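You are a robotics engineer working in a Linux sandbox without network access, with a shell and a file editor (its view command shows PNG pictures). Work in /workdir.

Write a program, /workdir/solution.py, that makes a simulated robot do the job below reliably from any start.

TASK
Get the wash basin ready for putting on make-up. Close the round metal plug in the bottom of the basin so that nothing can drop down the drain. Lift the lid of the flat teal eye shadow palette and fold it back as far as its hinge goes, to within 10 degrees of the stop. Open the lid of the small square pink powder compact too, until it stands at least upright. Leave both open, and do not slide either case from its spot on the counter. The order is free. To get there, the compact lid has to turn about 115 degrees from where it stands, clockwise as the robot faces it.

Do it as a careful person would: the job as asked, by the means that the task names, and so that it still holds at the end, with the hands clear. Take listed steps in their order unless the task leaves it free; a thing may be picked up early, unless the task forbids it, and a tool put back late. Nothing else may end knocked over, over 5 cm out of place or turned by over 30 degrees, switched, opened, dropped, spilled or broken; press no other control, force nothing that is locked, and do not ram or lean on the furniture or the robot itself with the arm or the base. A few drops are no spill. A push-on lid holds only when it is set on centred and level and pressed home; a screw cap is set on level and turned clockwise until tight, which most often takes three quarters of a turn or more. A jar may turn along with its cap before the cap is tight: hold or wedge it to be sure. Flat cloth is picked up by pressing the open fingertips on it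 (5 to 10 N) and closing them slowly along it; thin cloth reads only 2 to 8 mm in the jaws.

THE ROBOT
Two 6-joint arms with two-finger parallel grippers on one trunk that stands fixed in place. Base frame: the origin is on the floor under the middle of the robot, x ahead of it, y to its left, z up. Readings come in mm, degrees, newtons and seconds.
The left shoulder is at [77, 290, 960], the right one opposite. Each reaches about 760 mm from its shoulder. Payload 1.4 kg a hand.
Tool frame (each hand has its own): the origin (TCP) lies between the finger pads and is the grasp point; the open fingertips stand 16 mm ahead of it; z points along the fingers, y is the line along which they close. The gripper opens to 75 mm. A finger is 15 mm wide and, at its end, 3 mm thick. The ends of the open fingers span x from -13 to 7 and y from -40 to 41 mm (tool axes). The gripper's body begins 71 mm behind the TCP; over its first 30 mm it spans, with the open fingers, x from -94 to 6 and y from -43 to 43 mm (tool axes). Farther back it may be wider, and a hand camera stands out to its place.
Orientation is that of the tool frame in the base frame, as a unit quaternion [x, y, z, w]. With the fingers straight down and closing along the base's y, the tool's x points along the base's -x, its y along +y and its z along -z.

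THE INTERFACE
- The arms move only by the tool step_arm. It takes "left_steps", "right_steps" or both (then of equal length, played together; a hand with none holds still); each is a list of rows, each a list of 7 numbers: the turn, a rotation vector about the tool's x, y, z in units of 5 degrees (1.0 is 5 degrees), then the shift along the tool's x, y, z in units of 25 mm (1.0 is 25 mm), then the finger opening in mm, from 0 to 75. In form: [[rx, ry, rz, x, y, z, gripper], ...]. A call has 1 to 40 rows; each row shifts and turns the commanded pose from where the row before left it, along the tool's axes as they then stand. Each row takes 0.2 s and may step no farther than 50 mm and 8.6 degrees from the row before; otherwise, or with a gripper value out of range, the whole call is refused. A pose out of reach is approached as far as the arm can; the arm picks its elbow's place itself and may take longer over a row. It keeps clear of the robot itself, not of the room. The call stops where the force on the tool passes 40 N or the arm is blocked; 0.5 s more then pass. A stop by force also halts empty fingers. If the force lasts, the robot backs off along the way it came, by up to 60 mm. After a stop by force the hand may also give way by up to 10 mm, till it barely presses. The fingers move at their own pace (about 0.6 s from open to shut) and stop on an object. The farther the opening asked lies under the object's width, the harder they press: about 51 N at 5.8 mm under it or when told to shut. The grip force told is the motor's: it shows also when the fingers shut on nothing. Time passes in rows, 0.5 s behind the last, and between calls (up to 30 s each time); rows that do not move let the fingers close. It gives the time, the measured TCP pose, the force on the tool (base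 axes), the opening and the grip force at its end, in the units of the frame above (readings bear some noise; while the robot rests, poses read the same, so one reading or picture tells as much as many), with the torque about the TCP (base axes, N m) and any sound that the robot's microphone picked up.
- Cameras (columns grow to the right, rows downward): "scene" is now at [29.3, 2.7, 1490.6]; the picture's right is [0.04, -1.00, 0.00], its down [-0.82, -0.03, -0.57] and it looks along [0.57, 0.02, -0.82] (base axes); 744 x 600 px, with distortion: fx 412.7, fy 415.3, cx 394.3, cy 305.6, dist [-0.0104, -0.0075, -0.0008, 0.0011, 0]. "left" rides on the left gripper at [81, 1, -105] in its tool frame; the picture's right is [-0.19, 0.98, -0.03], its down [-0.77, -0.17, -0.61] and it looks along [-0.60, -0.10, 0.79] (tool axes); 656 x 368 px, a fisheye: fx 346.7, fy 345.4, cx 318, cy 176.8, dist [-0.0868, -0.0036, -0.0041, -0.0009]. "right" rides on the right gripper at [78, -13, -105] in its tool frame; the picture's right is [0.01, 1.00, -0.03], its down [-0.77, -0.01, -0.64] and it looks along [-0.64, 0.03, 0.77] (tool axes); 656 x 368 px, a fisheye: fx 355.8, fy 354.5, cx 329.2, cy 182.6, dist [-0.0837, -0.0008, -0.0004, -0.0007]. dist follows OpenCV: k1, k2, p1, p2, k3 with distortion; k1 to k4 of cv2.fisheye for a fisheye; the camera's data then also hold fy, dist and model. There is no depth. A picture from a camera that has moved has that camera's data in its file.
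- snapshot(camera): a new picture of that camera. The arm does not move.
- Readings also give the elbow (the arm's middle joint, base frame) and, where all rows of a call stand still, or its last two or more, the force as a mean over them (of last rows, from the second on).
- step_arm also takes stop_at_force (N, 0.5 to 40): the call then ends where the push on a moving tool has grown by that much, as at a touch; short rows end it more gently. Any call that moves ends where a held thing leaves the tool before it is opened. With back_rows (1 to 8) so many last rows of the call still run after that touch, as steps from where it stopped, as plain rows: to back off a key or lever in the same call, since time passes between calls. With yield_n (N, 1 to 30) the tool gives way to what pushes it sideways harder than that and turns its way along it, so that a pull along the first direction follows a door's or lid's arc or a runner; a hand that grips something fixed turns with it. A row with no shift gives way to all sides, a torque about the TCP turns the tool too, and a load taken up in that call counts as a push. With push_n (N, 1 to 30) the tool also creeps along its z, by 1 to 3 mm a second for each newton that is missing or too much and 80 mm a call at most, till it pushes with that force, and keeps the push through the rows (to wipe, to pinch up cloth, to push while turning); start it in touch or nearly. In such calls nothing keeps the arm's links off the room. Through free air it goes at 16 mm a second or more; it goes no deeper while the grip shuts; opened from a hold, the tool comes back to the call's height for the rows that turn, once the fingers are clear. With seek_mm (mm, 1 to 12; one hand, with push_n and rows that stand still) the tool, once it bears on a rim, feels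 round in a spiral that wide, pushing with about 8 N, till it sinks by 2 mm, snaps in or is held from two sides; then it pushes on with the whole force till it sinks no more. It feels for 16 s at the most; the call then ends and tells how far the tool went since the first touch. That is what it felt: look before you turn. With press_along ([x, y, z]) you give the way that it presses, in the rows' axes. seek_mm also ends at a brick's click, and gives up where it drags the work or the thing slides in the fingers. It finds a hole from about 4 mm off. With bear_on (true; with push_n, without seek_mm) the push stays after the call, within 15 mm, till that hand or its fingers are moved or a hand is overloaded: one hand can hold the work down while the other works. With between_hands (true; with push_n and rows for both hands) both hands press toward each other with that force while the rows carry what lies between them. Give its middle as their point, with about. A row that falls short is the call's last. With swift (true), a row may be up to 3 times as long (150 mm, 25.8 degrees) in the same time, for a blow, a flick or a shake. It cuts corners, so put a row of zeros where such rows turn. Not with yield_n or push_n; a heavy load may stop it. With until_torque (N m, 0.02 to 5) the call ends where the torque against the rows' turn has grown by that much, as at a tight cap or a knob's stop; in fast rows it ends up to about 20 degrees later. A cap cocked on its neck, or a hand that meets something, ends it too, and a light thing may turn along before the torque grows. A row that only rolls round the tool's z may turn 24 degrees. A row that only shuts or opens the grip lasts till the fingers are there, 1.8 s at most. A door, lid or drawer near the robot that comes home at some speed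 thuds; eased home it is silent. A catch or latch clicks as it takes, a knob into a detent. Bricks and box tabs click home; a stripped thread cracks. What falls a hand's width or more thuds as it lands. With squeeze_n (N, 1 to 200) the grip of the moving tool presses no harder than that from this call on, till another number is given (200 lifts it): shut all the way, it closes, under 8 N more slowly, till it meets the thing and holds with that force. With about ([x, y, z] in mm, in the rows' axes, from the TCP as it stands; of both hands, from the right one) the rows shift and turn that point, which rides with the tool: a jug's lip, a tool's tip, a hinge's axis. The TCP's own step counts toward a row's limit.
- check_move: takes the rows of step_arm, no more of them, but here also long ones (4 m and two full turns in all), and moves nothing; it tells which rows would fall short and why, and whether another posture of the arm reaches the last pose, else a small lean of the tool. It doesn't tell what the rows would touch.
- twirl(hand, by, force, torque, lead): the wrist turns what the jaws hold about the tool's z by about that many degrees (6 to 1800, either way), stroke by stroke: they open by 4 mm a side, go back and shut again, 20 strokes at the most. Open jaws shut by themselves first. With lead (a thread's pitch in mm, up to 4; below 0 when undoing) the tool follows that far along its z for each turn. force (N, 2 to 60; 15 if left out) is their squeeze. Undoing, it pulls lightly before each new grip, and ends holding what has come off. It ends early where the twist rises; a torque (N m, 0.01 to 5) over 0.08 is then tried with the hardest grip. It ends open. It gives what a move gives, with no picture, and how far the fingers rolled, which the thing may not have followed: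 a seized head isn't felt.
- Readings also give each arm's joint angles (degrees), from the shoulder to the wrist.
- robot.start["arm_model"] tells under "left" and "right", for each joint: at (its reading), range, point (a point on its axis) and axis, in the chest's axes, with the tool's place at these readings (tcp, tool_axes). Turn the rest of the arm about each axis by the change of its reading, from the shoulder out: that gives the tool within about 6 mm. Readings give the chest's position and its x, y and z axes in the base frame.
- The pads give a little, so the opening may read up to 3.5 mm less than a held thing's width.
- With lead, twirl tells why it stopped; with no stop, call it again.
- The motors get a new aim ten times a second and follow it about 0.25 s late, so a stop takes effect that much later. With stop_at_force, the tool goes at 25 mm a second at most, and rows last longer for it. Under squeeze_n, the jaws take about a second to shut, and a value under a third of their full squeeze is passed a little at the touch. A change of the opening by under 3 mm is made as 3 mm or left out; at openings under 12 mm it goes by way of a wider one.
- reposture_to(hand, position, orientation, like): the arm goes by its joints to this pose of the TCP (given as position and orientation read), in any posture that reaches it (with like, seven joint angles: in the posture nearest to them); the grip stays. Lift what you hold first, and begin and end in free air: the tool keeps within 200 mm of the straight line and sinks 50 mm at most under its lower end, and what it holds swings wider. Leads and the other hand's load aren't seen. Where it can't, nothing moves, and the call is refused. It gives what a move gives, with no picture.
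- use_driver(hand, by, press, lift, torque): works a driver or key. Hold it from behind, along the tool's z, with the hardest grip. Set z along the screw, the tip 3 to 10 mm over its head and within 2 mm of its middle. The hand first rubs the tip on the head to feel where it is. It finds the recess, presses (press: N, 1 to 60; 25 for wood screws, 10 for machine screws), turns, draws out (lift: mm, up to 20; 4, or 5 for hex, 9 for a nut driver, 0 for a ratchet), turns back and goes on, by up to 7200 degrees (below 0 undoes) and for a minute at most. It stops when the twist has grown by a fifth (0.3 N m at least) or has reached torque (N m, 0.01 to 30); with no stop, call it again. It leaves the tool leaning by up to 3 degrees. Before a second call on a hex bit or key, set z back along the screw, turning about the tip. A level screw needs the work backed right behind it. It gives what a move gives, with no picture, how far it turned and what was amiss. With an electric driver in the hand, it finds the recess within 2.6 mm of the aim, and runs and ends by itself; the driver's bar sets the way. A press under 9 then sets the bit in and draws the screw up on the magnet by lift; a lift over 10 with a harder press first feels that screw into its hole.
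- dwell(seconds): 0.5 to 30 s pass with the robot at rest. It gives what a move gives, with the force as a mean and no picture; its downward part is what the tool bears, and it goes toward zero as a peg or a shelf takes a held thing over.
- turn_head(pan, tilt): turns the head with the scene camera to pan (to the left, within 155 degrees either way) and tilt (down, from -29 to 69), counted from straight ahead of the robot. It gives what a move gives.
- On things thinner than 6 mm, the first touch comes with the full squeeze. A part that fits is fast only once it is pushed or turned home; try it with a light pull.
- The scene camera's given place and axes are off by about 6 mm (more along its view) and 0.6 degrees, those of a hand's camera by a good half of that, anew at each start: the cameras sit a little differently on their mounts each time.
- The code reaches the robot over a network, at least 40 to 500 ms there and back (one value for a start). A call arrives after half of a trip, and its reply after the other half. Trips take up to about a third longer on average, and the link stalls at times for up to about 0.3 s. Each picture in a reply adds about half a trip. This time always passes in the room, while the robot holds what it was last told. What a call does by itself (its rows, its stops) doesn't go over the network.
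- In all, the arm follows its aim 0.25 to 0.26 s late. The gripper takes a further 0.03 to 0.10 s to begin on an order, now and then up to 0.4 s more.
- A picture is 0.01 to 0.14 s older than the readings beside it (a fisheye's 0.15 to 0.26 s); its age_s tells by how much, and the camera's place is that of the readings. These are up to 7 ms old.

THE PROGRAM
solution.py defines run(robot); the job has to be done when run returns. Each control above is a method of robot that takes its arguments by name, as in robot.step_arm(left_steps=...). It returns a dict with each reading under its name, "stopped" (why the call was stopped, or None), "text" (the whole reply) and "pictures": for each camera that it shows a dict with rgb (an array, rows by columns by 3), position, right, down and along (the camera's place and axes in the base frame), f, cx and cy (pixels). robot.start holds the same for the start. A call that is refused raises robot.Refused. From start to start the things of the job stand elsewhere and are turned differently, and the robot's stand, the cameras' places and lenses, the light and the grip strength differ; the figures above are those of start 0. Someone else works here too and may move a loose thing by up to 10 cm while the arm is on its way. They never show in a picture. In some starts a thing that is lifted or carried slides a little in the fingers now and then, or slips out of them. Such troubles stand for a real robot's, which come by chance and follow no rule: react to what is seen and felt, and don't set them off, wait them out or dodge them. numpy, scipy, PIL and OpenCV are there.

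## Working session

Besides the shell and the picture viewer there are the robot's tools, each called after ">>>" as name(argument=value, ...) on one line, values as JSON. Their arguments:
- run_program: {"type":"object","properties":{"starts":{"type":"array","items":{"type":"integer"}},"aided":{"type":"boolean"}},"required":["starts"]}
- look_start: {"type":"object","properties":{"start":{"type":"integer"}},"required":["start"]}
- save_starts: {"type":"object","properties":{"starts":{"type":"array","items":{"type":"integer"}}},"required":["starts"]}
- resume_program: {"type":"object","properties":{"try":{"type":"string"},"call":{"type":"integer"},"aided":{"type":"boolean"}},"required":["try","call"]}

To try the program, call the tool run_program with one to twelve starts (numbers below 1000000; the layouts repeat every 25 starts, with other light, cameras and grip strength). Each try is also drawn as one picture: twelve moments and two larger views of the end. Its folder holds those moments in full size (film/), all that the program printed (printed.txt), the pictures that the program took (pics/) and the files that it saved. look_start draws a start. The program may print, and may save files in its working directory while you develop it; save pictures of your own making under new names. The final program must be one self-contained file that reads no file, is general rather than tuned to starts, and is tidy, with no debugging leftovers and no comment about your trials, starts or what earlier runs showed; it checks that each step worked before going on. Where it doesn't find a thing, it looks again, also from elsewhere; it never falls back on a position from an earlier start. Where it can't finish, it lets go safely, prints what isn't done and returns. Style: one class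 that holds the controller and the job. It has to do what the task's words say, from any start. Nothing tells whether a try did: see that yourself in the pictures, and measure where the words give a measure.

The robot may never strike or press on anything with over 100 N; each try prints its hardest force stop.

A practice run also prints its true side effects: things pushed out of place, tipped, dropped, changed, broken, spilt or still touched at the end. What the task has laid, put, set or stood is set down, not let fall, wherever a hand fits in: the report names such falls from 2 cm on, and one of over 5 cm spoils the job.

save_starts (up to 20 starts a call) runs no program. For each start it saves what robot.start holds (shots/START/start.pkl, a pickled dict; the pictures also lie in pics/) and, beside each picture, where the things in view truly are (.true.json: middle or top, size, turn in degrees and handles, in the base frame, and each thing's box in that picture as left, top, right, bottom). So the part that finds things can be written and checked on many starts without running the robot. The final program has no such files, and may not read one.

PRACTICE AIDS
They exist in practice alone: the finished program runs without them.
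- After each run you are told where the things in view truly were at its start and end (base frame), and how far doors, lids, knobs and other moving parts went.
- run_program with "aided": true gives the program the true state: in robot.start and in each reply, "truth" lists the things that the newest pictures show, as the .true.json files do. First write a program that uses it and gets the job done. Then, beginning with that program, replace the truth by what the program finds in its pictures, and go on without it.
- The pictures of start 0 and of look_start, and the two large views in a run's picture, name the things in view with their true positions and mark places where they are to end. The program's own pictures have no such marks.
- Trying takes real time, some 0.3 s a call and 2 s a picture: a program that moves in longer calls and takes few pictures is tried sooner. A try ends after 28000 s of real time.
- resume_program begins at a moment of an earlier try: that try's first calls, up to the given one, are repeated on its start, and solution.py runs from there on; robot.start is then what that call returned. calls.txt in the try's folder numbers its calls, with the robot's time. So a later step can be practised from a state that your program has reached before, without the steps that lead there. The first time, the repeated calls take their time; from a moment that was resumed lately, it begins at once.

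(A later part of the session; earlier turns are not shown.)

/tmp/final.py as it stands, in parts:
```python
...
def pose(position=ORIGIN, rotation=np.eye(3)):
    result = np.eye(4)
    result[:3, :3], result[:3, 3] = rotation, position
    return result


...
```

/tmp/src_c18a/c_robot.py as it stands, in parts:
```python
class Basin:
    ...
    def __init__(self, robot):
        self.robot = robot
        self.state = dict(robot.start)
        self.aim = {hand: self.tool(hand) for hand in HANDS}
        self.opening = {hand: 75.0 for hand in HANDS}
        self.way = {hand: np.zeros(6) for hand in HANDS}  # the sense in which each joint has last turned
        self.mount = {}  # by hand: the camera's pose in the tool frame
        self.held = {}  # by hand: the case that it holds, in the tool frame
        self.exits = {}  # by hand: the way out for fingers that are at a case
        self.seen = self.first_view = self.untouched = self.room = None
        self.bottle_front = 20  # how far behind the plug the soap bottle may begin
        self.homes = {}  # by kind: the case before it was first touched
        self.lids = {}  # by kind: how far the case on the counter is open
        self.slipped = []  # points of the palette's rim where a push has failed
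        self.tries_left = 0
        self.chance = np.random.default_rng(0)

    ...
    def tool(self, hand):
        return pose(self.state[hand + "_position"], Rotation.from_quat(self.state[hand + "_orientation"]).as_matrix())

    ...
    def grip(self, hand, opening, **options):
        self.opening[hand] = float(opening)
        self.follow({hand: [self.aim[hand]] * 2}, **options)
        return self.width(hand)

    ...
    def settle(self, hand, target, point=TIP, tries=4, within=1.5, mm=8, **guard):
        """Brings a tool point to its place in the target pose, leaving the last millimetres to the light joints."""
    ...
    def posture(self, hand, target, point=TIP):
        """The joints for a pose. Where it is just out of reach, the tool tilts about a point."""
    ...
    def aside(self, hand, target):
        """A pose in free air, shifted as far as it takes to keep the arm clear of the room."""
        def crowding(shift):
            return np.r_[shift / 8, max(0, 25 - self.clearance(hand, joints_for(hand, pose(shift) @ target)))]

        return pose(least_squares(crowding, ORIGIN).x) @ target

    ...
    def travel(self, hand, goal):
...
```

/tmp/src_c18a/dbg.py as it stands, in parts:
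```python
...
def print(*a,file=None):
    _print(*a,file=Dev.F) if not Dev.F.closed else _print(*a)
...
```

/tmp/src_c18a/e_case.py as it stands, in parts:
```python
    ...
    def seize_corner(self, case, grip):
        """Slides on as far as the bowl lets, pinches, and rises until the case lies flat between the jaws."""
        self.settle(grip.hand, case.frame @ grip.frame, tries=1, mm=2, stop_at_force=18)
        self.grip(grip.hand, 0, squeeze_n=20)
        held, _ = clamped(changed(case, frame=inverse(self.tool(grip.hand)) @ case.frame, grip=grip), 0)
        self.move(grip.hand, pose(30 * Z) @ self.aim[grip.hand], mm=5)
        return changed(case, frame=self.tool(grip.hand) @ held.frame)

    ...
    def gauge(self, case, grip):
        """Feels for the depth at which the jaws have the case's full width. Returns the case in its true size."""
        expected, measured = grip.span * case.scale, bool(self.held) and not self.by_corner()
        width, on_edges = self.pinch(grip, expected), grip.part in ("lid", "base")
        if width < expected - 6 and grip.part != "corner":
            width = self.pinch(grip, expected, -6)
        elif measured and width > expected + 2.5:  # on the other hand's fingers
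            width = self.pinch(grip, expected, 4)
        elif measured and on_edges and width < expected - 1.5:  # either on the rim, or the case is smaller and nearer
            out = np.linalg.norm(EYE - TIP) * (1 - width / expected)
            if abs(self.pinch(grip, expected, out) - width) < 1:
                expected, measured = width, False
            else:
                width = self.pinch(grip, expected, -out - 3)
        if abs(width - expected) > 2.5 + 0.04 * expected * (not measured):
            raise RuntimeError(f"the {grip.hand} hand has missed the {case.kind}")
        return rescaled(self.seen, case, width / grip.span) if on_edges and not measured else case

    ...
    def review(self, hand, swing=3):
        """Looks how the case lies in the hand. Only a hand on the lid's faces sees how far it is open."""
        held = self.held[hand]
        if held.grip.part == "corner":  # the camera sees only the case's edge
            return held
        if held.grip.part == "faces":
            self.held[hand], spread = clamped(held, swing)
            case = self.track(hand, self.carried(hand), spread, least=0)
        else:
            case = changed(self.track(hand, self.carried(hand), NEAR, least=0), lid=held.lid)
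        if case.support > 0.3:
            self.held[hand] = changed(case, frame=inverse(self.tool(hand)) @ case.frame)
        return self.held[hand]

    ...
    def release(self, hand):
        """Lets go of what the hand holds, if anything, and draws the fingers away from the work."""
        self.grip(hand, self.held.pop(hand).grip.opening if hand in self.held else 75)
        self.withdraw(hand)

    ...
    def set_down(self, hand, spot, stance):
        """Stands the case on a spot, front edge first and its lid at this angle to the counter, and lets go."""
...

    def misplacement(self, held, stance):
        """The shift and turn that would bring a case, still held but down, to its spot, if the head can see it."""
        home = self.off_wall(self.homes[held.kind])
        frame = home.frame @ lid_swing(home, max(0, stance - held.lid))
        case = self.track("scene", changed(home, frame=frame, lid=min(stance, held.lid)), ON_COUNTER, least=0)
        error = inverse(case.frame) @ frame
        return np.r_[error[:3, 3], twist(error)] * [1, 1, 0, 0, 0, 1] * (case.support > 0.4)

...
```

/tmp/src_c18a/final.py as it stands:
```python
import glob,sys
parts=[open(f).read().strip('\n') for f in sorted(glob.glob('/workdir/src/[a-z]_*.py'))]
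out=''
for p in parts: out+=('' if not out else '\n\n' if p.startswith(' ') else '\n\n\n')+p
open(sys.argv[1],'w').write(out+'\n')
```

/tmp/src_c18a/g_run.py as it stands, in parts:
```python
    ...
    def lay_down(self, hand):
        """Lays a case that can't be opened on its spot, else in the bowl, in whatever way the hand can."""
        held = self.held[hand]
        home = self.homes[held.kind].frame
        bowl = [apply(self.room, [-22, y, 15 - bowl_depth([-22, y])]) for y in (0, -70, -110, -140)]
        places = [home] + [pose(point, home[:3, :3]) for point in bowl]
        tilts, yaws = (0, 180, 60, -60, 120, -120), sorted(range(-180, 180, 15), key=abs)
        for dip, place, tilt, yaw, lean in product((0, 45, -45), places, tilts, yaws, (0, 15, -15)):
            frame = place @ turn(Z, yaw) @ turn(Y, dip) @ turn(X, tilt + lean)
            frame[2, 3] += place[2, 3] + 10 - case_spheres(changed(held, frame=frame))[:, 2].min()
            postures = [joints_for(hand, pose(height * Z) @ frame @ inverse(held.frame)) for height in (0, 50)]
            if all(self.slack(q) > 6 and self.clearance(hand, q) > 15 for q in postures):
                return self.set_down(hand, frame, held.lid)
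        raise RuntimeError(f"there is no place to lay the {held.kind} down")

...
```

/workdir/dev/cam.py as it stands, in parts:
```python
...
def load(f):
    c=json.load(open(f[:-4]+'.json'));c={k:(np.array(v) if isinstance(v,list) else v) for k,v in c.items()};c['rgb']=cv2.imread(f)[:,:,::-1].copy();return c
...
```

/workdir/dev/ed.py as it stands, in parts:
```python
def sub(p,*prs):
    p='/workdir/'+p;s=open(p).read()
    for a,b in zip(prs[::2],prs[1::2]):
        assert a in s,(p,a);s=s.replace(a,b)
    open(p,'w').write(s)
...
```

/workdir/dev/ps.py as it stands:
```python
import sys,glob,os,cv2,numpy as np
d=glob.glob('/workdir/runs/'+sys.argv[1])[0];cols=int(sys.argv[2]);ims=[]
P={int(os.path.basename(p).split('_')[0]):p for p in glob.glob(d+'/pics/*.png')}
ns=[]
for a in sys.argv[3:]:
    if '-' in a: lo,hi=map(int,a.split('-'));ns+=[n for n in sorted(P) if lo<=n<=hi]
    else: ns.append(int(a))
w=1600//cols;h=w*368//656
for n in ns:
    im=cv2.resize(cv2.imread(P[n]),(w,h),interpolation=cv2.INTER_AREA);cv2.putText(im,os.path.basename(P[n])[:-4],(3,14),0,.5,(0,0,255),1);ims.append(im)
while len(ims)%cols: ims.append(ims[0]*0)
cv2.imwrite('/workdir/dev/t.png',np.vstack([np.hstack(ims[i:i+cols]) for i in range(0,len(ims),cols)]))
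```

View /workdir/dev/t.png

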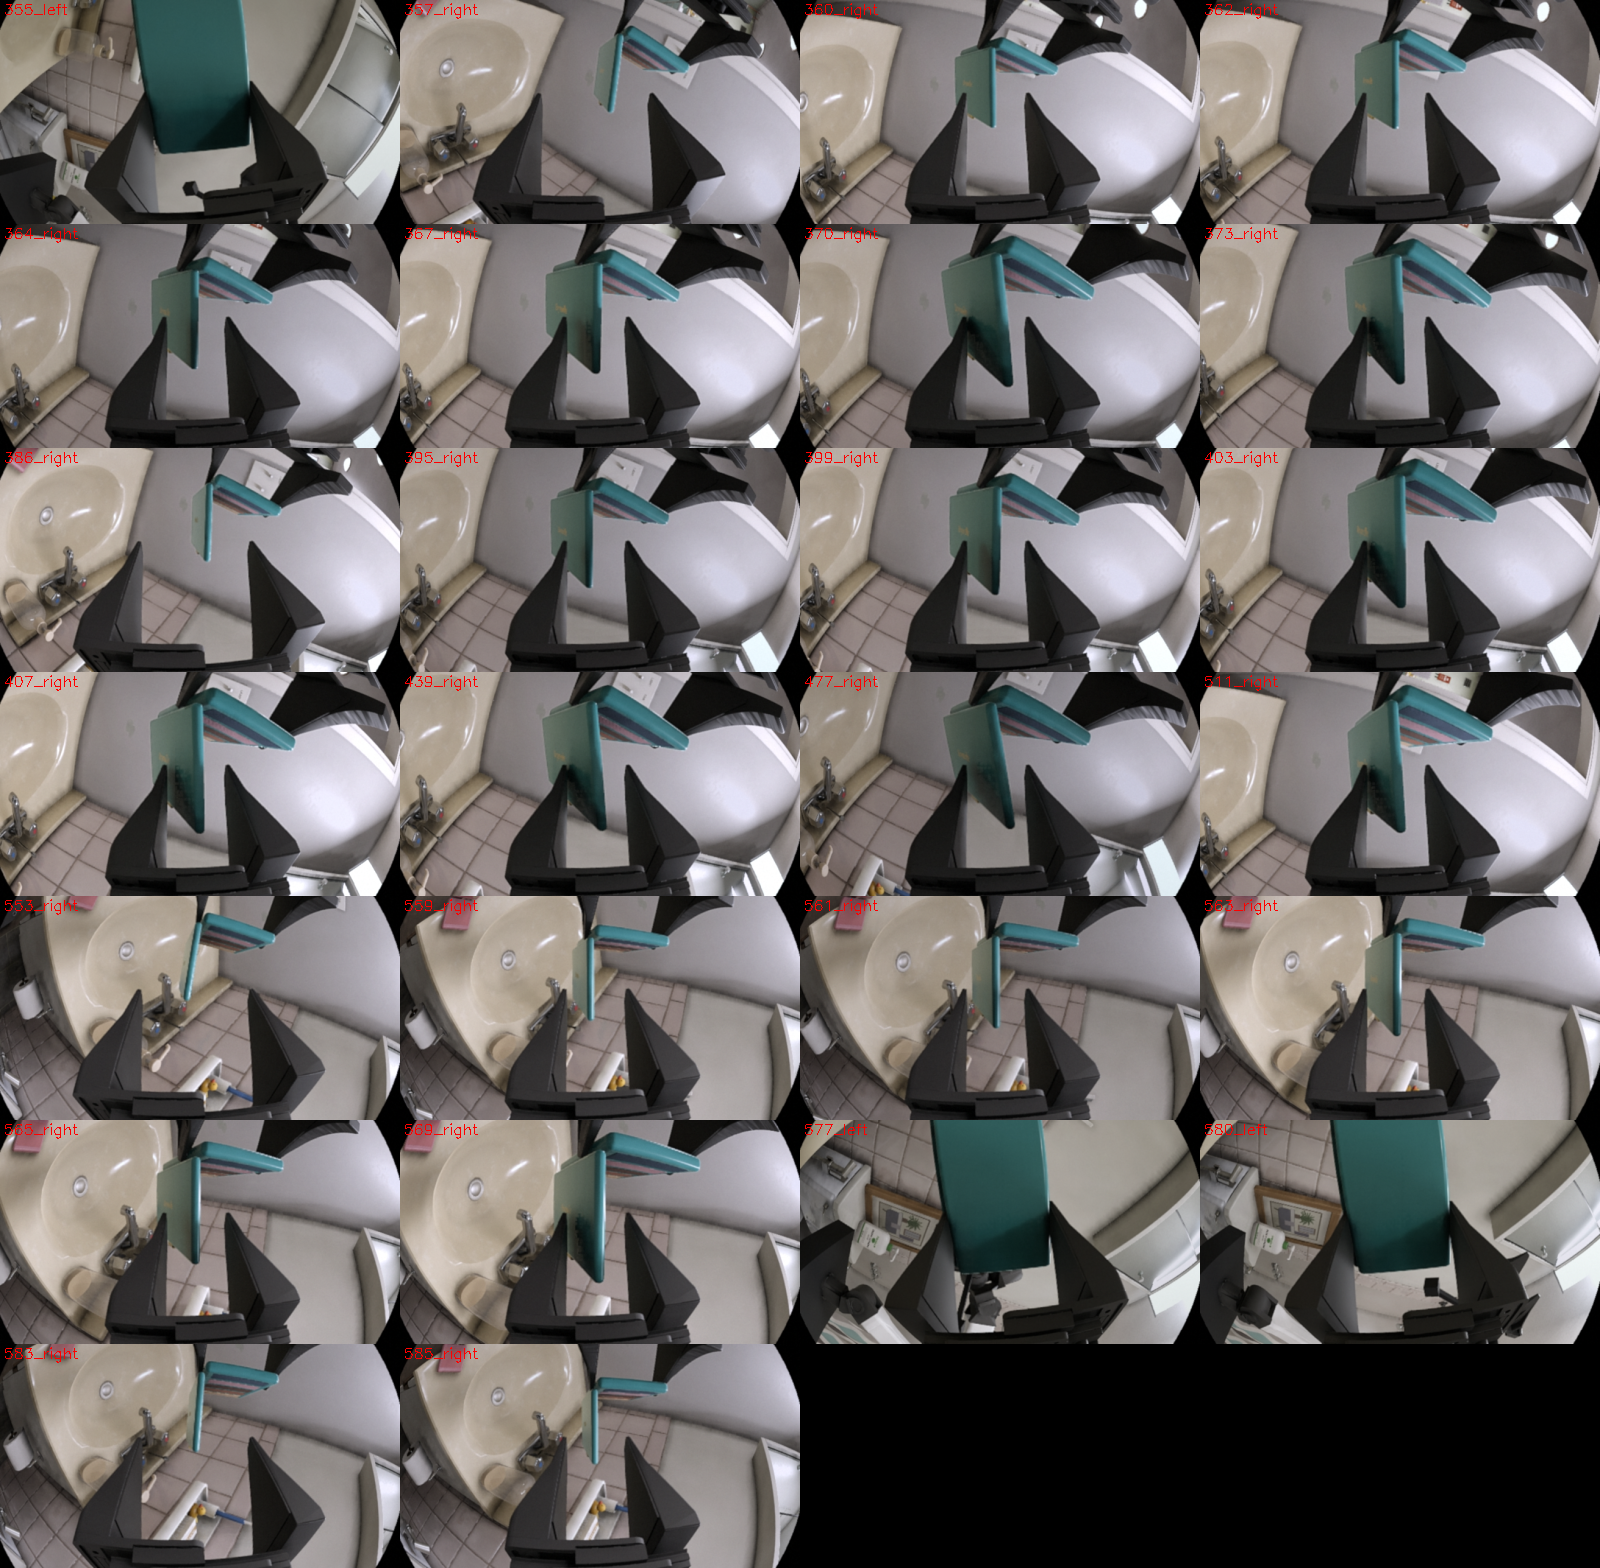

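```bash
cd /workdir; grep -H "PINCH . faces" runs/11[345]_*/track.txt | cut -c1-120; grep -c "has missed" runs/10[3-9]_*/track.txt runs/11*_*/track.txt | grep -v ":0"; grep -c "has missed" runs/112_*/printed.txt | grep -v ":0"; grep -n "TAKE palette\|SETTING\|PINCH" runs/115_start300/track.txt | cut -c1-120; tail -22 runs/115_start300/track.txt | cut -c1-110; cat dev/j10.py dev/j11.py; grep -n "^def " src/b_view.py
```

```text
runs/115_start300/track.txt:PINCH l faces exp 7.8 got 6.3 out 0.0
runs/115_start300/track.txt:PINCH r faces exp 7.3 got 9.5 out 0.0
runs/115_start302/track.txt:PINCH r faces exp 7.5 got 6.2 out 0.0
runs/115_start302/track.txt:PINCH r faces exp 7.5 got 6.0 out 0.0
runs/115_start303/track.txt:PINCH r faces exp 7.7 got 6.5 out 0.0
runs/115_start313/track.txt:PINCH r faces exp 7.2 got 5.8 out 0.0
runs/115_start313/track.txt:PINCH l faces exp 7.5 got 6.2 out 0.0
runs/115_start314/track.txt:PINCH r faces exp 7.2 got 5.7 out 0.0
runs/115_start315/track.txt:PINCH l faces exp 7.6 got 5.9 out 0.0
runs/115_start316/track.txt:PINCH l faces exp 7.2 got 5.8 out 0.0
runs/115_start317/track.txt:PINCH r faces exp 7.8 got 6.3 out 0.0
runs/115_start317/track.txt:PINCH l faces exp 7.4 got 6.0 out 0.0
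runs/115_start318/track.txt:PINCH l faces exp 7.8 got 6.3 out 0.0
runs/115_start319/track.txt:PINCH r faces exp 6.9 got 5.6 out 0.0
runs/115_start320/track.txt:PINCH l faces exp 6.8 got 5.4 out 0.0
runs/115_start320/track.txt:PINCH l faces exp 7.6 got 6.3 out 0.0
runs/106_start224/track.txt:1
runs/114_start300/track.txt:3
runs/115_start313/track.txt:1
runs/112_start300/printed.txt:9
runs/112_start302/printed.txt:18
20:SETTING (0, 15, 1) 119 24
30:PINCH r base exp 58.9 got 62.5 out 0.0
31:PINCH r base exp 58.9 got 59.3 out 4.0
52:PINCH l faces exp 7.8 got 6.3 out 0.0
63:TAKE palette right [-54.8   0.    8.7] [ 86.6   0.  -50. ] score 5.0
74:SETTING (np.float64(-52.78113151729802), 65, -1) 119 2
77:TAKE palette left [18.  -0.   5.4] [55.9  1.  82.9] score 25.0
89:TAKE palette right [-22.   -0.1  13.1] [ 29.2   3.3 -95.6] score 34.0
101:TAKE palette right [-52.8 -13.   57.5] [ 90.6 -21.1 -36.6] score 18.0
109:PINCH r faces exp 7.3 got 9.5 out 0.0
271 r sup 0.98 k1.004 L0 [-25.    3.1  10.1] y [ 0 57  2] 75.0 0.0
275 r sup 0.90 k1.004 L0 [-22.7   0.7  12.1] y [ 1 57  2] 75.0 0.0
278 r sup 0.93 k1.004 L0 [-23.    0.6  11.9] y [ 1 57  1] 68.8 0.0
284 l sup 0.62 k1.004 L60 [17.7  0.3  5.8] y [ 1 57  2] 69.0 63.9
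287 l sup 0.61 k1.004 L60 [17.5 -0.   5.9] y [ 0 57  1] 69.0 63.9
TAKE palette right [-52.8 -13.   57.5] [ 90.6 -21.1 -36.6] score 18.0
289 r sup 0.56 k1.004 L63 [-125.5  -17.    65. ] y [ 11  49 -27] 75.0 63.9
292 r sup 0.77 k1.004 L63 [-127.5  -20.1   52.5] y [  0  51 -26] 40.0 63.9
295 r sup 0.73 k1.004 L62 [-106.9  -15.4   53.4] y [  2  51 -26] 40.0 64.0
297 r sup 0.72 k1.004 L61 [-95.1 -13.4  54.2] y [  2  50 -27] 40.0 64.0
300 r sup 0.52 k1.004 L61 [-79.5 -15.5  55.2] y [ -1  50 -28] 40.0 64.0
303 r sup 0.51 k1.004 L60 [-49.6 -13.5  57.5] y [  0  50 -29] 40.0 64.0
307 r sup 0.62 k1.004 L60 [-50.1 -10.5  56.8] y [  0  49 -29] 40.0 64.1
PINCH r faces exp 7.3 got 9.5 out 0.0
310 r sup 0.34 k1.004 L64 [-41.  -21.5  59.6] y [  1  51 -25] 9.0 69.5
MARK down314 314 556.2
316 r sup 0.45 k1.004 L113 [-38.9 -58.7  54.4] y [ 1 52 23] 5.8 115.0
322 s sup 0.62 k0.997 L116 [-4.4  1.3 -0. ] y [-6 57  0] False 112.9
CHECK palette sup 0.62 [5. 0.] -6.0  true 113 off [6. 1. 1.] yaw -4 0
DOWN palette 119
327 s sup 0.72 k0.997 L116 [-7.8  0.7  0. ] y [-5 57  0] False 114.9
SEEN palette lid 116 [7. 2.] -5.0 true 115 off [7. 1. 0.] yaw -6
def job(b):
    k=b.args[0].kind
    b.attempt(k,b.open_case,k)
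class Enough(BaseException): pass
_follow=Dev.follow
def follow(s,*a,**k):
    if s.robot.n>750: raise Enough()
    return _follow(s,*a,**k)
Dev.follow=follow
_posture=Dev.posture
def posture(s,h,target,*a):
    try: return _posture(s,h,target,*a)
    except RuntimeError:
        print('NOREACH',h,apply(target,TIP),target[:3,2]*100,joints_for(h,target),[f.name for f in traceback.extract_stack()[-4:-1]]);raise
Dev.posture=posture
def job(b):
    try: b.work()
    except Enough: pass
4:def project(view, points):
22:def pixels_of(view, points):
26:def sample(image, pixels):
31:def tint(view, kind):
37:def rounded_box(width, depth, bottom, top, radius=2.5):
44:def hinge(case):
48:def lid_swing(case, angle):
53:def with_lid(case, angle):
59:def case_pixels(view, case, points):
66:def outline(view, case, count=120):
95:def varied(case, change):
101:def match_case(view, case, spread, any_lid=False):
153:def case_mask(view, kind, centre, radius):
169:def find_edges(view, shade, level, pixels, normals, reach):
191:def fit_case(view, case, spread, reaches):
221:def plan_view(view, image, centre, half, step):
228:def spot_case(view, kind, level):
250:def rescaled(view, case, scale):
257:def tab_evidence(view, case):
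270:def spot_plug(view, guess, reach):
287:def fit_plug(view, guess):
315:def cap_drop(before, after, cap):
325:def edge_heading(view, centre):
340:def fingertip_pixel(light, guess, side):
358:def fit_mount(view, light, mount):
```

```bash
cd /workdir; cat > solution.py <<'E'
def run(robot):
    print("after the gentle pinch", robot.start["right_gripper_width"], robot.start["right_finger_force"])
    rows = [[0, 0, 0, 0, 0, 0, 0]] * 2
    print("a moment later", robot.step_arm(right_steps=rows * 3)["right_gripper_width"])
    print("full squeeze", robot.step_arm(right_steps=rows, squeeze_n=200)["right_gripper_width"])
    robot.snapshot(camera="right")
E
```

```text
(no output)
```

>>> resume_program(try="116_start325", call=334)

```text
start 325: the program ran to its end; ended at 545 s after 3 calls; force stops 0; side effects: palette tipped; palette was pushed out of place; palette is still touched; palette/lid is still touched; picture: runs/117_start325/film.png
truly, at the start (base frame, mm): basin stopper middle [588.0, -122.0, 700.0], slid to 14.0 (shut 0.0, open 14.0); compact lid middle [731.0, 101.0, 814.0], turned to -0.0 degrees (shut 0.0, open 115.0); compact lid middle [321.0, -78.0, 814.0], turned to -0.0 degrees (shut 0.0, open 115.0); powder compact middle [321.0, -77.0, 803.0], turned 6.0 degrees; soap pump middle [504.0, -322.0, 972.0], slid to -0.0 (shut 0.0, open 12.0); soap bottle middle [500.0, -328.0, 875.0], turned -155.0 degrees; bath soap box middle [526.0, -393.0, 1054.0], turned -141.0 degrees; small rubber duck middle [571.0, -343.0, 1058.0], turned -171.0 degrees; toothbrush middle [619.0, -344.0, 1129.0], turned -51.0 degrees; cold basin tap middle [621.0, -293.0, 846.0], turned to 0.0 degrees (shut 0.0, open 120.0); tip-out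 tray middle [490.0, 59.0, 664.0], turned to -0.0 degrees (shut 0.0, open 40.0); drain lift rod middle [674.0, -271.0, 869.0], slid to -0.0 (shut 0.0, open 20.0)
truly, at the end (base frame, mm): basin stopper middle [588.0, -122.0, 686.0], slid to -0.0 (shut 0.0, open 14.0); compact lid middle [442.0, -12.0, 1147.0], turned to 66.3 degrees (shut 0.0, open 115.0); compact lid middle [315.0, -32.0, 836.0], turned to 114.4 degrees (shut 0.0, open 115.0); eye shadow palette middle [430.0, 25.0, 1172.0], turned -149.0 degrees; soap pump middle [504.0, -322.0, 972.0], slid to -0.0 (shut 0.0, open 12.0); small rubber duck middle [571.0, -343.0, 1058.0], turned -171.0 degrees; toothbrush middle [619.0, -344.0, 1129.0], turned -51.0 degrees; powder compact middle [321.0, -77.0, 803.0], turned 8.0 degrees; fan switch middle [705.0, 257.0, 1193.0], turned to -0.0 degrees (shut 0.0, open 50.0); bath soap box middle [526.0, -393.0, 1054.0], turned -141.0 degrees; bathroom light switch middle [672.0, 297.0, 1202.0], turned to 50.0 degrees (shut 0.0, open 50.0); soap bottle middle [500.0, -328.0, 875.0], turned -155.0 degrees; drain lift rod middle [674.0, -271.0, 889.0], slid to 20.0 (shut 0.0, open 20.0)
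truly, parts that move: basin stopper slides from 0 (shut) to 14 (open) mm: 14 at the start, -0 to 14 on the way, -0 at the end; compact lid turns from 0 (shut) to 115 (open) degrees: -0 at the start, -0 to -0 on the way, -0 at the end; compact lid turns from 0 (shut) to 115 (open) degrees: -0 at the start, -0 to -0 on the way, -0 at the end; soap pump slides from 0 (shut) to 12 (open) mm: -0 at the start, -0 to -0 on the way, -0 at the end; cold basin tap turns from 0 (shut) to 120 (open) degrees: 0 at the start, 0 to 0 on the way, 0 at the end; tip-out tray turns from 0 (shut) to 40 (open) degrees: -0 at the start, -0 to -0 on the way, -0 at the end; drain lift rod slides from 0 (shut) to 20 (open) mm: -0 at the start, -0 to 20 on the way, 20 at the end; bathroom light switch turns from 0 (shut) to 50 (open) degrees: 50 at the start, 50 to 50 on the way, 50 at the end
after the gentle pinch 13.3 16.2
a moment later 13.3
full squeeze 6.8
```

```bash
cd /workdir; cp /tmp/solution_run116.py solution.py; ls -d runs/117*; cat dev/j8.py; python dev/ps.py 116_start323 4 $(ls runs/116_start323/pics | grep png | awk -F_ '$1>225 && $1<400 && $2!="scene.png" {n++; if(n%4==0) printf "%d ",$1}')
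```

```text
runs/117_start325
def job(b):
    b.survey()
    b.attempt("palette", b.open_case, "palette")
```

View /workdir/dev/t.png

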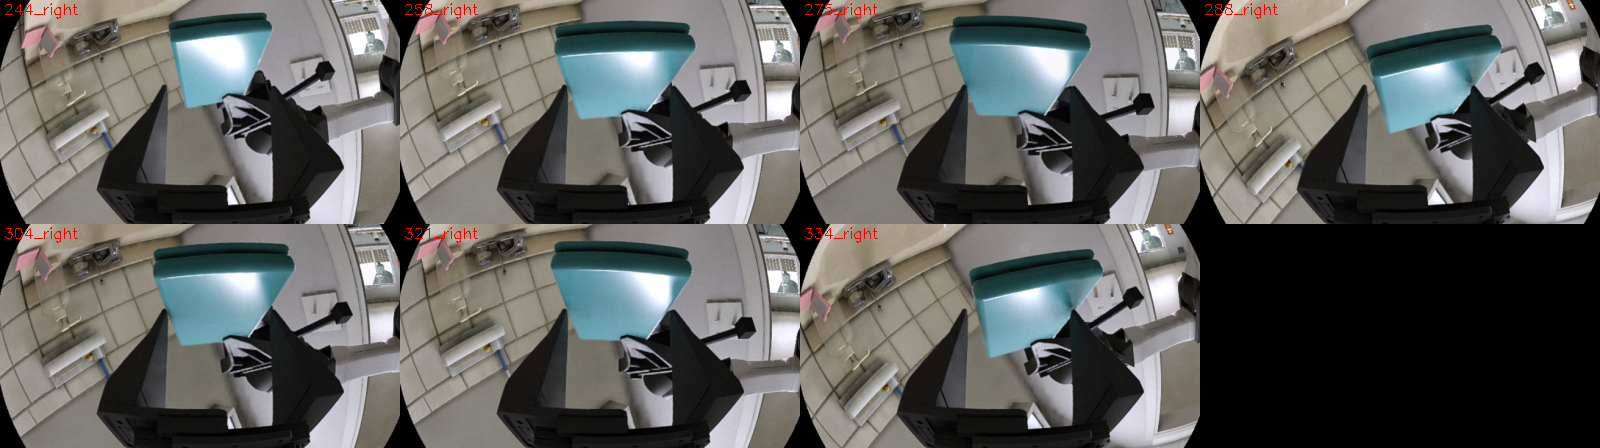

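```bash
cd /workdir; python - <<'E'
import glob,os
d='runs/116_start323'
P=sorted(int(os.path.basename(p).split('_')[0]) for p in glob.glob(d+'/pics/*.png'))
C=[l.split() for l in open(d+'/calls.txt')];S=[int(c[0]) for c in C if c[-1]=='snapshot']
P=P[-len(S):];print([(p,s) for p,s in zip(P,S) if 240<p<330])
print([(c[0],c[1],c[-1][:2]) for c in C if 236<int(c[0])<272])
E
grep -h -A34 "TAKE palette right" runs/106_start223/track.txt | head -36 | cut -c1-90; python - <<'E'
import json,glob
for f in glob.glob('/workdir/shots/23/pics/*.true.json'):
    for t in json.load(open(f)) if isinstance(json.load(open(f)),list) else json.load(open(f))['things']:
        if 'lid' in t['name'] or 'palette' in t['name']: print({k:v for k,v in t.items() if k!='box'})
E
```

```text
[(242, 210), (244, 212), (246, 214), (250, 218), (254, 221), (258, 225), (262, 229), (266, 233), (270, 237), (275, 241), (277, 243), (281, 247), (283, 249), (288, 253), (292, 257), (296, 261), (300, 265), (304, 269), (309, 273), (313, 277), (317, 281), (321, 285), (323, 287), (328, 291)]
[('237', '396.9', 'sn'), ('238', '398.8', 'st'), ('239', '400.4', 'st'), ('240', '402.0', 'st'), ('241', '402.1', 'sn'), ('242', '406.3', 'st'), ('243', '406.4', 'sn'), ('244', '408.3', 'st'), ('245', '409.8', 'st'), ('246', '411.2', 'st'), ('247', '411.3', 'sn'), ('248', '415.4', 'st'), ('249', '415.5', 'sn'), ('250', '417.8', 'st'), ('251', '419.5', 'st'), ('252', '421.3', 'st'), ('253', '421.4', 'sn'), ('254', '424.4', 'st'), ('255', '426.4', 'st'), ('256', '427.8', 'st'), ('257', '427.9', 'sn'), ('258', '429.9', 'st'), ('259', '431.3', 'st'), ('260', '432.7', 'st'), ('261', '432.8', 'sn'), ('262', '434.7', 'st'), ('263', '436.1', 'st'), ('264', '437.6', 'st'), ('265', '437.6', 'sn'), ('266', '439.4', 'st'), ('267', '441.0',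 'st'), ('268', '442.6', 'st'), ('269', '442.7', 'sn'), ('270', '444.4', 'st'), ('271', '446.0', 'st')]
TAKE palette right [18.  -0.3  5.9] [-55.9   0.   82.9] score 1.0
218 r sup 0.65 k1.080 L0 [103.1 -11.8 -92.1] y [ 0 57 -6] 75.0 -0.0
220 r sup 0.84 k1.080 L0 [ 57.3 -10.9 -21.4] y [  2  56 -12] 75.0 -0.0
222 r sup 0.76 k1.080 L0 [ 43.5 -11.5 -28.8] y [  0  56 -11] 75.0 -0.0
224 r sup 0.70 k1.080 L0 [ 18.6  -6.4 -20.9] y [  0  56 -11] 75.0 -0.0
228 r sup 0.79 k1.080 L0 [18.  -6.1 -2.9] y [  0  56 -11] 75.0 -0.0
232 r sup 0.72 k1.080 L0 [19.1 -1.8 -0.8] y [ -1  56 -11] 75.0 -0.0
236 r sup 0.78 k1.080 L0 [16.4 -0.7 -2.3] y [ 1 57 -5] 75.0 -0.0
240 r sup 0.75 k1.080 L0 [16.6 -0.4 -3.9] y [ 0 57 -2] 75.0 -0.0
244 r sup 0.76 k1.080 L0 [16.3 -0.2 -5.1] y [ 1 57  0] 75.0 -0.0
248 r sup 0.70 k1.080 L0 [16.7  6.1 -4.1] y [ 1 57  2] 75.0 -0.0
252 r sup 0.70 k1.080 L0 [15.6  6.  -4.3] y [ 0 57  2] 75.0 -0.0
254 r sup 0.72 k1.080 L0 [15.8  6.1 -3.8] y [ 0 57  2] 75.0 -0.0
258 r sup 0.73 k1.080 L0 [15.7  6.  -4.3] y [ 0 57  1] 75.0 -0.0
260 r sup 0.70 k1.080 L0 [15.7  6.  -4.1] y [ 0 57  2] 75.0 -0.0
264 r sup 0.78 k1.080 L0 [24.2 -9.6  5. ] y [  0  55 -15] 75.0 -0.0
268 r sup 0.71 k1.080 L0 [ 14.4 -16.5  -8.3] y [  1  56 -12] 75.0 -0.0
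272 r sup 0.75 k1.080 L0 [16.5 -6.7 -2.2] y [ -1  56 -11] 75.0 -0.0
276 r sup 0.75 k1.080 L0 [18.1 -1.9 -0.5] y [ -1  56 -11] 75.0 -0.0
280 r sup 0.74 k1.080 L0 [16.1 -0.9 -1.5] y [ 0 57 -6] 75.0 -0.0
284 r sup 0.77 k1.080 L0 [15.7 -0.5 -3.3] y [ 0 57 -3] 75.0 -0.0
288 r sup 0.75 k1.080 L0 [15.8 -0.3 -4.4] y [ 0 57 -1] 75.0 -0.0
292 r sup 0.74 k1.080 L0 [16.   2.7 -3.7] y [ 0 57  2] 75.0 -0.0
296 r sup 0.73 k1.080 L0 [15.9  2.7 -3.7] y [ 0 57  2] 75.0 -0.0
298 r sup 0.75 k1.080 L0 [16.1  2.7 -2.9] y [ 0 57  3] 75.0 -0.0
302 r sup 0.75 k1.080 L0 [15.8  2.7 -4.1] y [ 0 57  2] 75.0 -0.0
304 r sup 0.72 k1.080 L0 [16.   2.7 -3.9] y [ 0 57  2] 75.0 -0.0
308 r sup 0.75 k1.080 L0 [19.3 -7.9  5.6] y [ -1  55 -15] 75.0 -0.0
312 r sup 0.75 k1.080 L0 [ 20.4 -13.1   4.7] y [  1  55 -15] 75.0 -0.0
316 r sup 0.79 k1.080 L0 [ 16.4 -12.1   0.7] y [  1  56 -12] 75.0 -0.0
Trying again, as the right fingers don't get round the palette.
TAKE palette right [18.  -0.3  5.9] [-55.9   0.   82.9] score 6.0
322 r sup 0.67 k1.080 L0 [ 93.5  -9.8 -82.7] y [ 1 57 -5] 75.0 -0.0
324 r sup 0.83 k1.080 L0 [ 67.6 -14.9 -29. ] y [  1  56 -12] 75.0 -0.0
326 r sup 0.75 k1.080 L0 [ 44.4  -9.2 -29.6] y [  0  56 -11] 75.0 -0.0
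328 r sup 0.69 k1.080 L0 [ 17.1  -7.2 -20.2] y [  0  56 -11] 75.0 -0.0
{'name': 'compact lid', 'centre': [638.0, 289.0, 824.0], 'handles': [[600.0, 277.0, 824.0]], 'moves': 'turns', 'axis': [-0.3, 0.95, -0.03], 'pivot': [674.0, 300.0, 821.0], 'now': -0.0, 'shut_open': [0.0, 115.0]}
{'name': 'compact lid', 'centre': [705.0, -204.0, 821.0], 'handles': [[696.0, -233.0, 821.0]], 'moves': 'turns', 'axis': [-0.95, 0.31, 0.0], 'pivot': [714.0, -177.0, 818.0], 'now': -0.0, 'shut_open': [0.0, 115.0]}
{'name': 'compact lid', 'centre': [638.0, 289.0, 824.0], 'handles': [[600.0, 277.0, 824.0]], 'moves': 'turns', 'axis': [-0.3, 0.95, -0.03], 'pivot': [674.0, 300.0, 821.0], 'now': -0.0, 'shut_open': [0.0, 115.0]}
{'name': 'compact lid', 'centre': [705.0, -204.0, 821.0], 'handles': [[696.0, -233.0, 821.0]], 'moves': 'turns', 'axis': [-0.95, 0.31, 0.0], 'pivot': [714.0, -177.0, 818.0], 'now': -0.0, 'shut_open': [0.0, 115.0]}
{'name': 'compact lid', 'centre': [638.0, 289.0, 824.0], 'handles': [[600.0, 277.0, 824.0]], 'moves': 'turns', 'axis': [-0.3, 0.95, -0.03], 'pivot': [674.0, 300.0, 821.0], 'now': -0.0, 'shut_open': [0.0, 115.0]}
{'name': 'compact lid', 'centre': [705.0, -204.0, 821.0], 'handles': [[696.0, -233.0, 821.0]], 'moves': 'turns', 'axis': [-0.95, 0.31, 0.0], 'pivot': [714.0, -177.0, 818.0], 'now': -0.0, 'shut_open': [0.0, 115.0]}
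```

```bash
cd /workdir; grep -B2 -A2 "PINCH . \(lid\|base\)\|missed" runs/115_start313/track.txt | cut -c1-100 | head -50; python - <<'E'
exec(open('dev/ed.py').read())
sub('src/e_case.py','''        self.settle(grip.hand, case.frame @ grip.frame, tries=1, mm=2, stop_at_force=18)
        self.grip(grip.hand, 0, squeeze_n=20)
''','''        self.settle(grip.hand, case.frame @ grip.frame, tries=1, mm=2, stop_at_force=18)
        self.at_corner = self.tool(grip.hand)
        self.grip(grip.hand, 0, squeeze_n=20)
''',
'''        if width < expected - 6 and grip.part != "corner":
''','''        if grip.part == "faces" and 0 < width - expected < 10:  # a lid that is askew yields only to the full squeeze
            width = self.grip(grip.hand, 0, squeeze_n=200)
        if width < expected - 6 and grip.part != "corner":
''',
'''    def misplacement(self, held, stance):
''','''    def put_back(self, hand):
        """Undoes a lift by the corner: the far end comes down first, then the corner sinks in the slack jaws."""
        self.travel(hand, self.posture(hand, self.aside(hand, pose(90 * Z) @ self.at_corner)))
        self.settle(hand, pose(50 * Z) @ self.at_corner)
        self.settle(hand, pose(15 * Z) @ self.at_corner, tries=1, mm=3)
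        self.grip(hand, self.held[hand].width + 6)
        self.settle(hand, self.at_corner, tries=1, mm=2, stop_at_force=18)
        self.release(hand)

    def misplacement(self, held, stance):
''')
sub('src/c_robot.py','''        self.seen = self.first_view''','''        self.at_corner = None  # the tool's pose as it took the palette by a corner
        self.seen = self.first_view''')
sub('src/g_run.py','''        held = self.held[hand]
        home = self.homes[held.kind].frame
''','''        held = self.held[hand]
        if held.grip.part == "corner":
            return self.put_back(hand)
        home = self.homes[held.kind].frame
''','''                return self.set_down(hand, frame, held.lid)
''','''                if place is not home:
                    print(f"Not done: putting the {held.kind} back; its spot is out of reach, so it goes in the bowl.")
                return self.set_down(hand, frame, held.lid)
''')
E
src/mk j8; awk 'length>120' /tmp/final.py
```

```text
267 r sup 0.96 k1.026 L0 [-16.3  -1.2   3.7] y [ 1 57  0] 74.7 0.0
271 r sup 0.93 k1.026 L0 [-16.1  -1.1   3.8] y [ 1 57  0] 74.7 0.0
PINCH r base exp 71.8 got 74.5 out 0.0
PINCH r base exp 71.8 got 74.5 out 4.0
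Trying again, as the right hand has missed the palette.
279 l sup 0.82 k1.026 L0 [-36.1  -2.3  18.9] y [-1 57  0] 71.0 0.0
282 l sup 0.78 k1.026 L0 [-35.3  -1.7  18.8] y [-2 57  0] 71.0 0.0
--
356 r sup 0.99 k1.026 L0 [-14.   -0.8   7.2] y [-1 57  0] 75.0 0.0
360 r sup 0.99 k1.026 L0 [-14.   -0.9   7.2] y [-1 57  0] 75.0 0.0
PINCH r base exp 71.8 got 74.3 out 0.0
363 r sup 0.97 k1.026 L0 [-13.7  -1.3   7. ] y [ 0 57  0] 73.6 0.0
366 r sup 0.94 k1.026 L0 [-12.1   0.1   5.5] y [-1 57  0] 71.1 -0.0
undefined: set() unused: {'time'}
```

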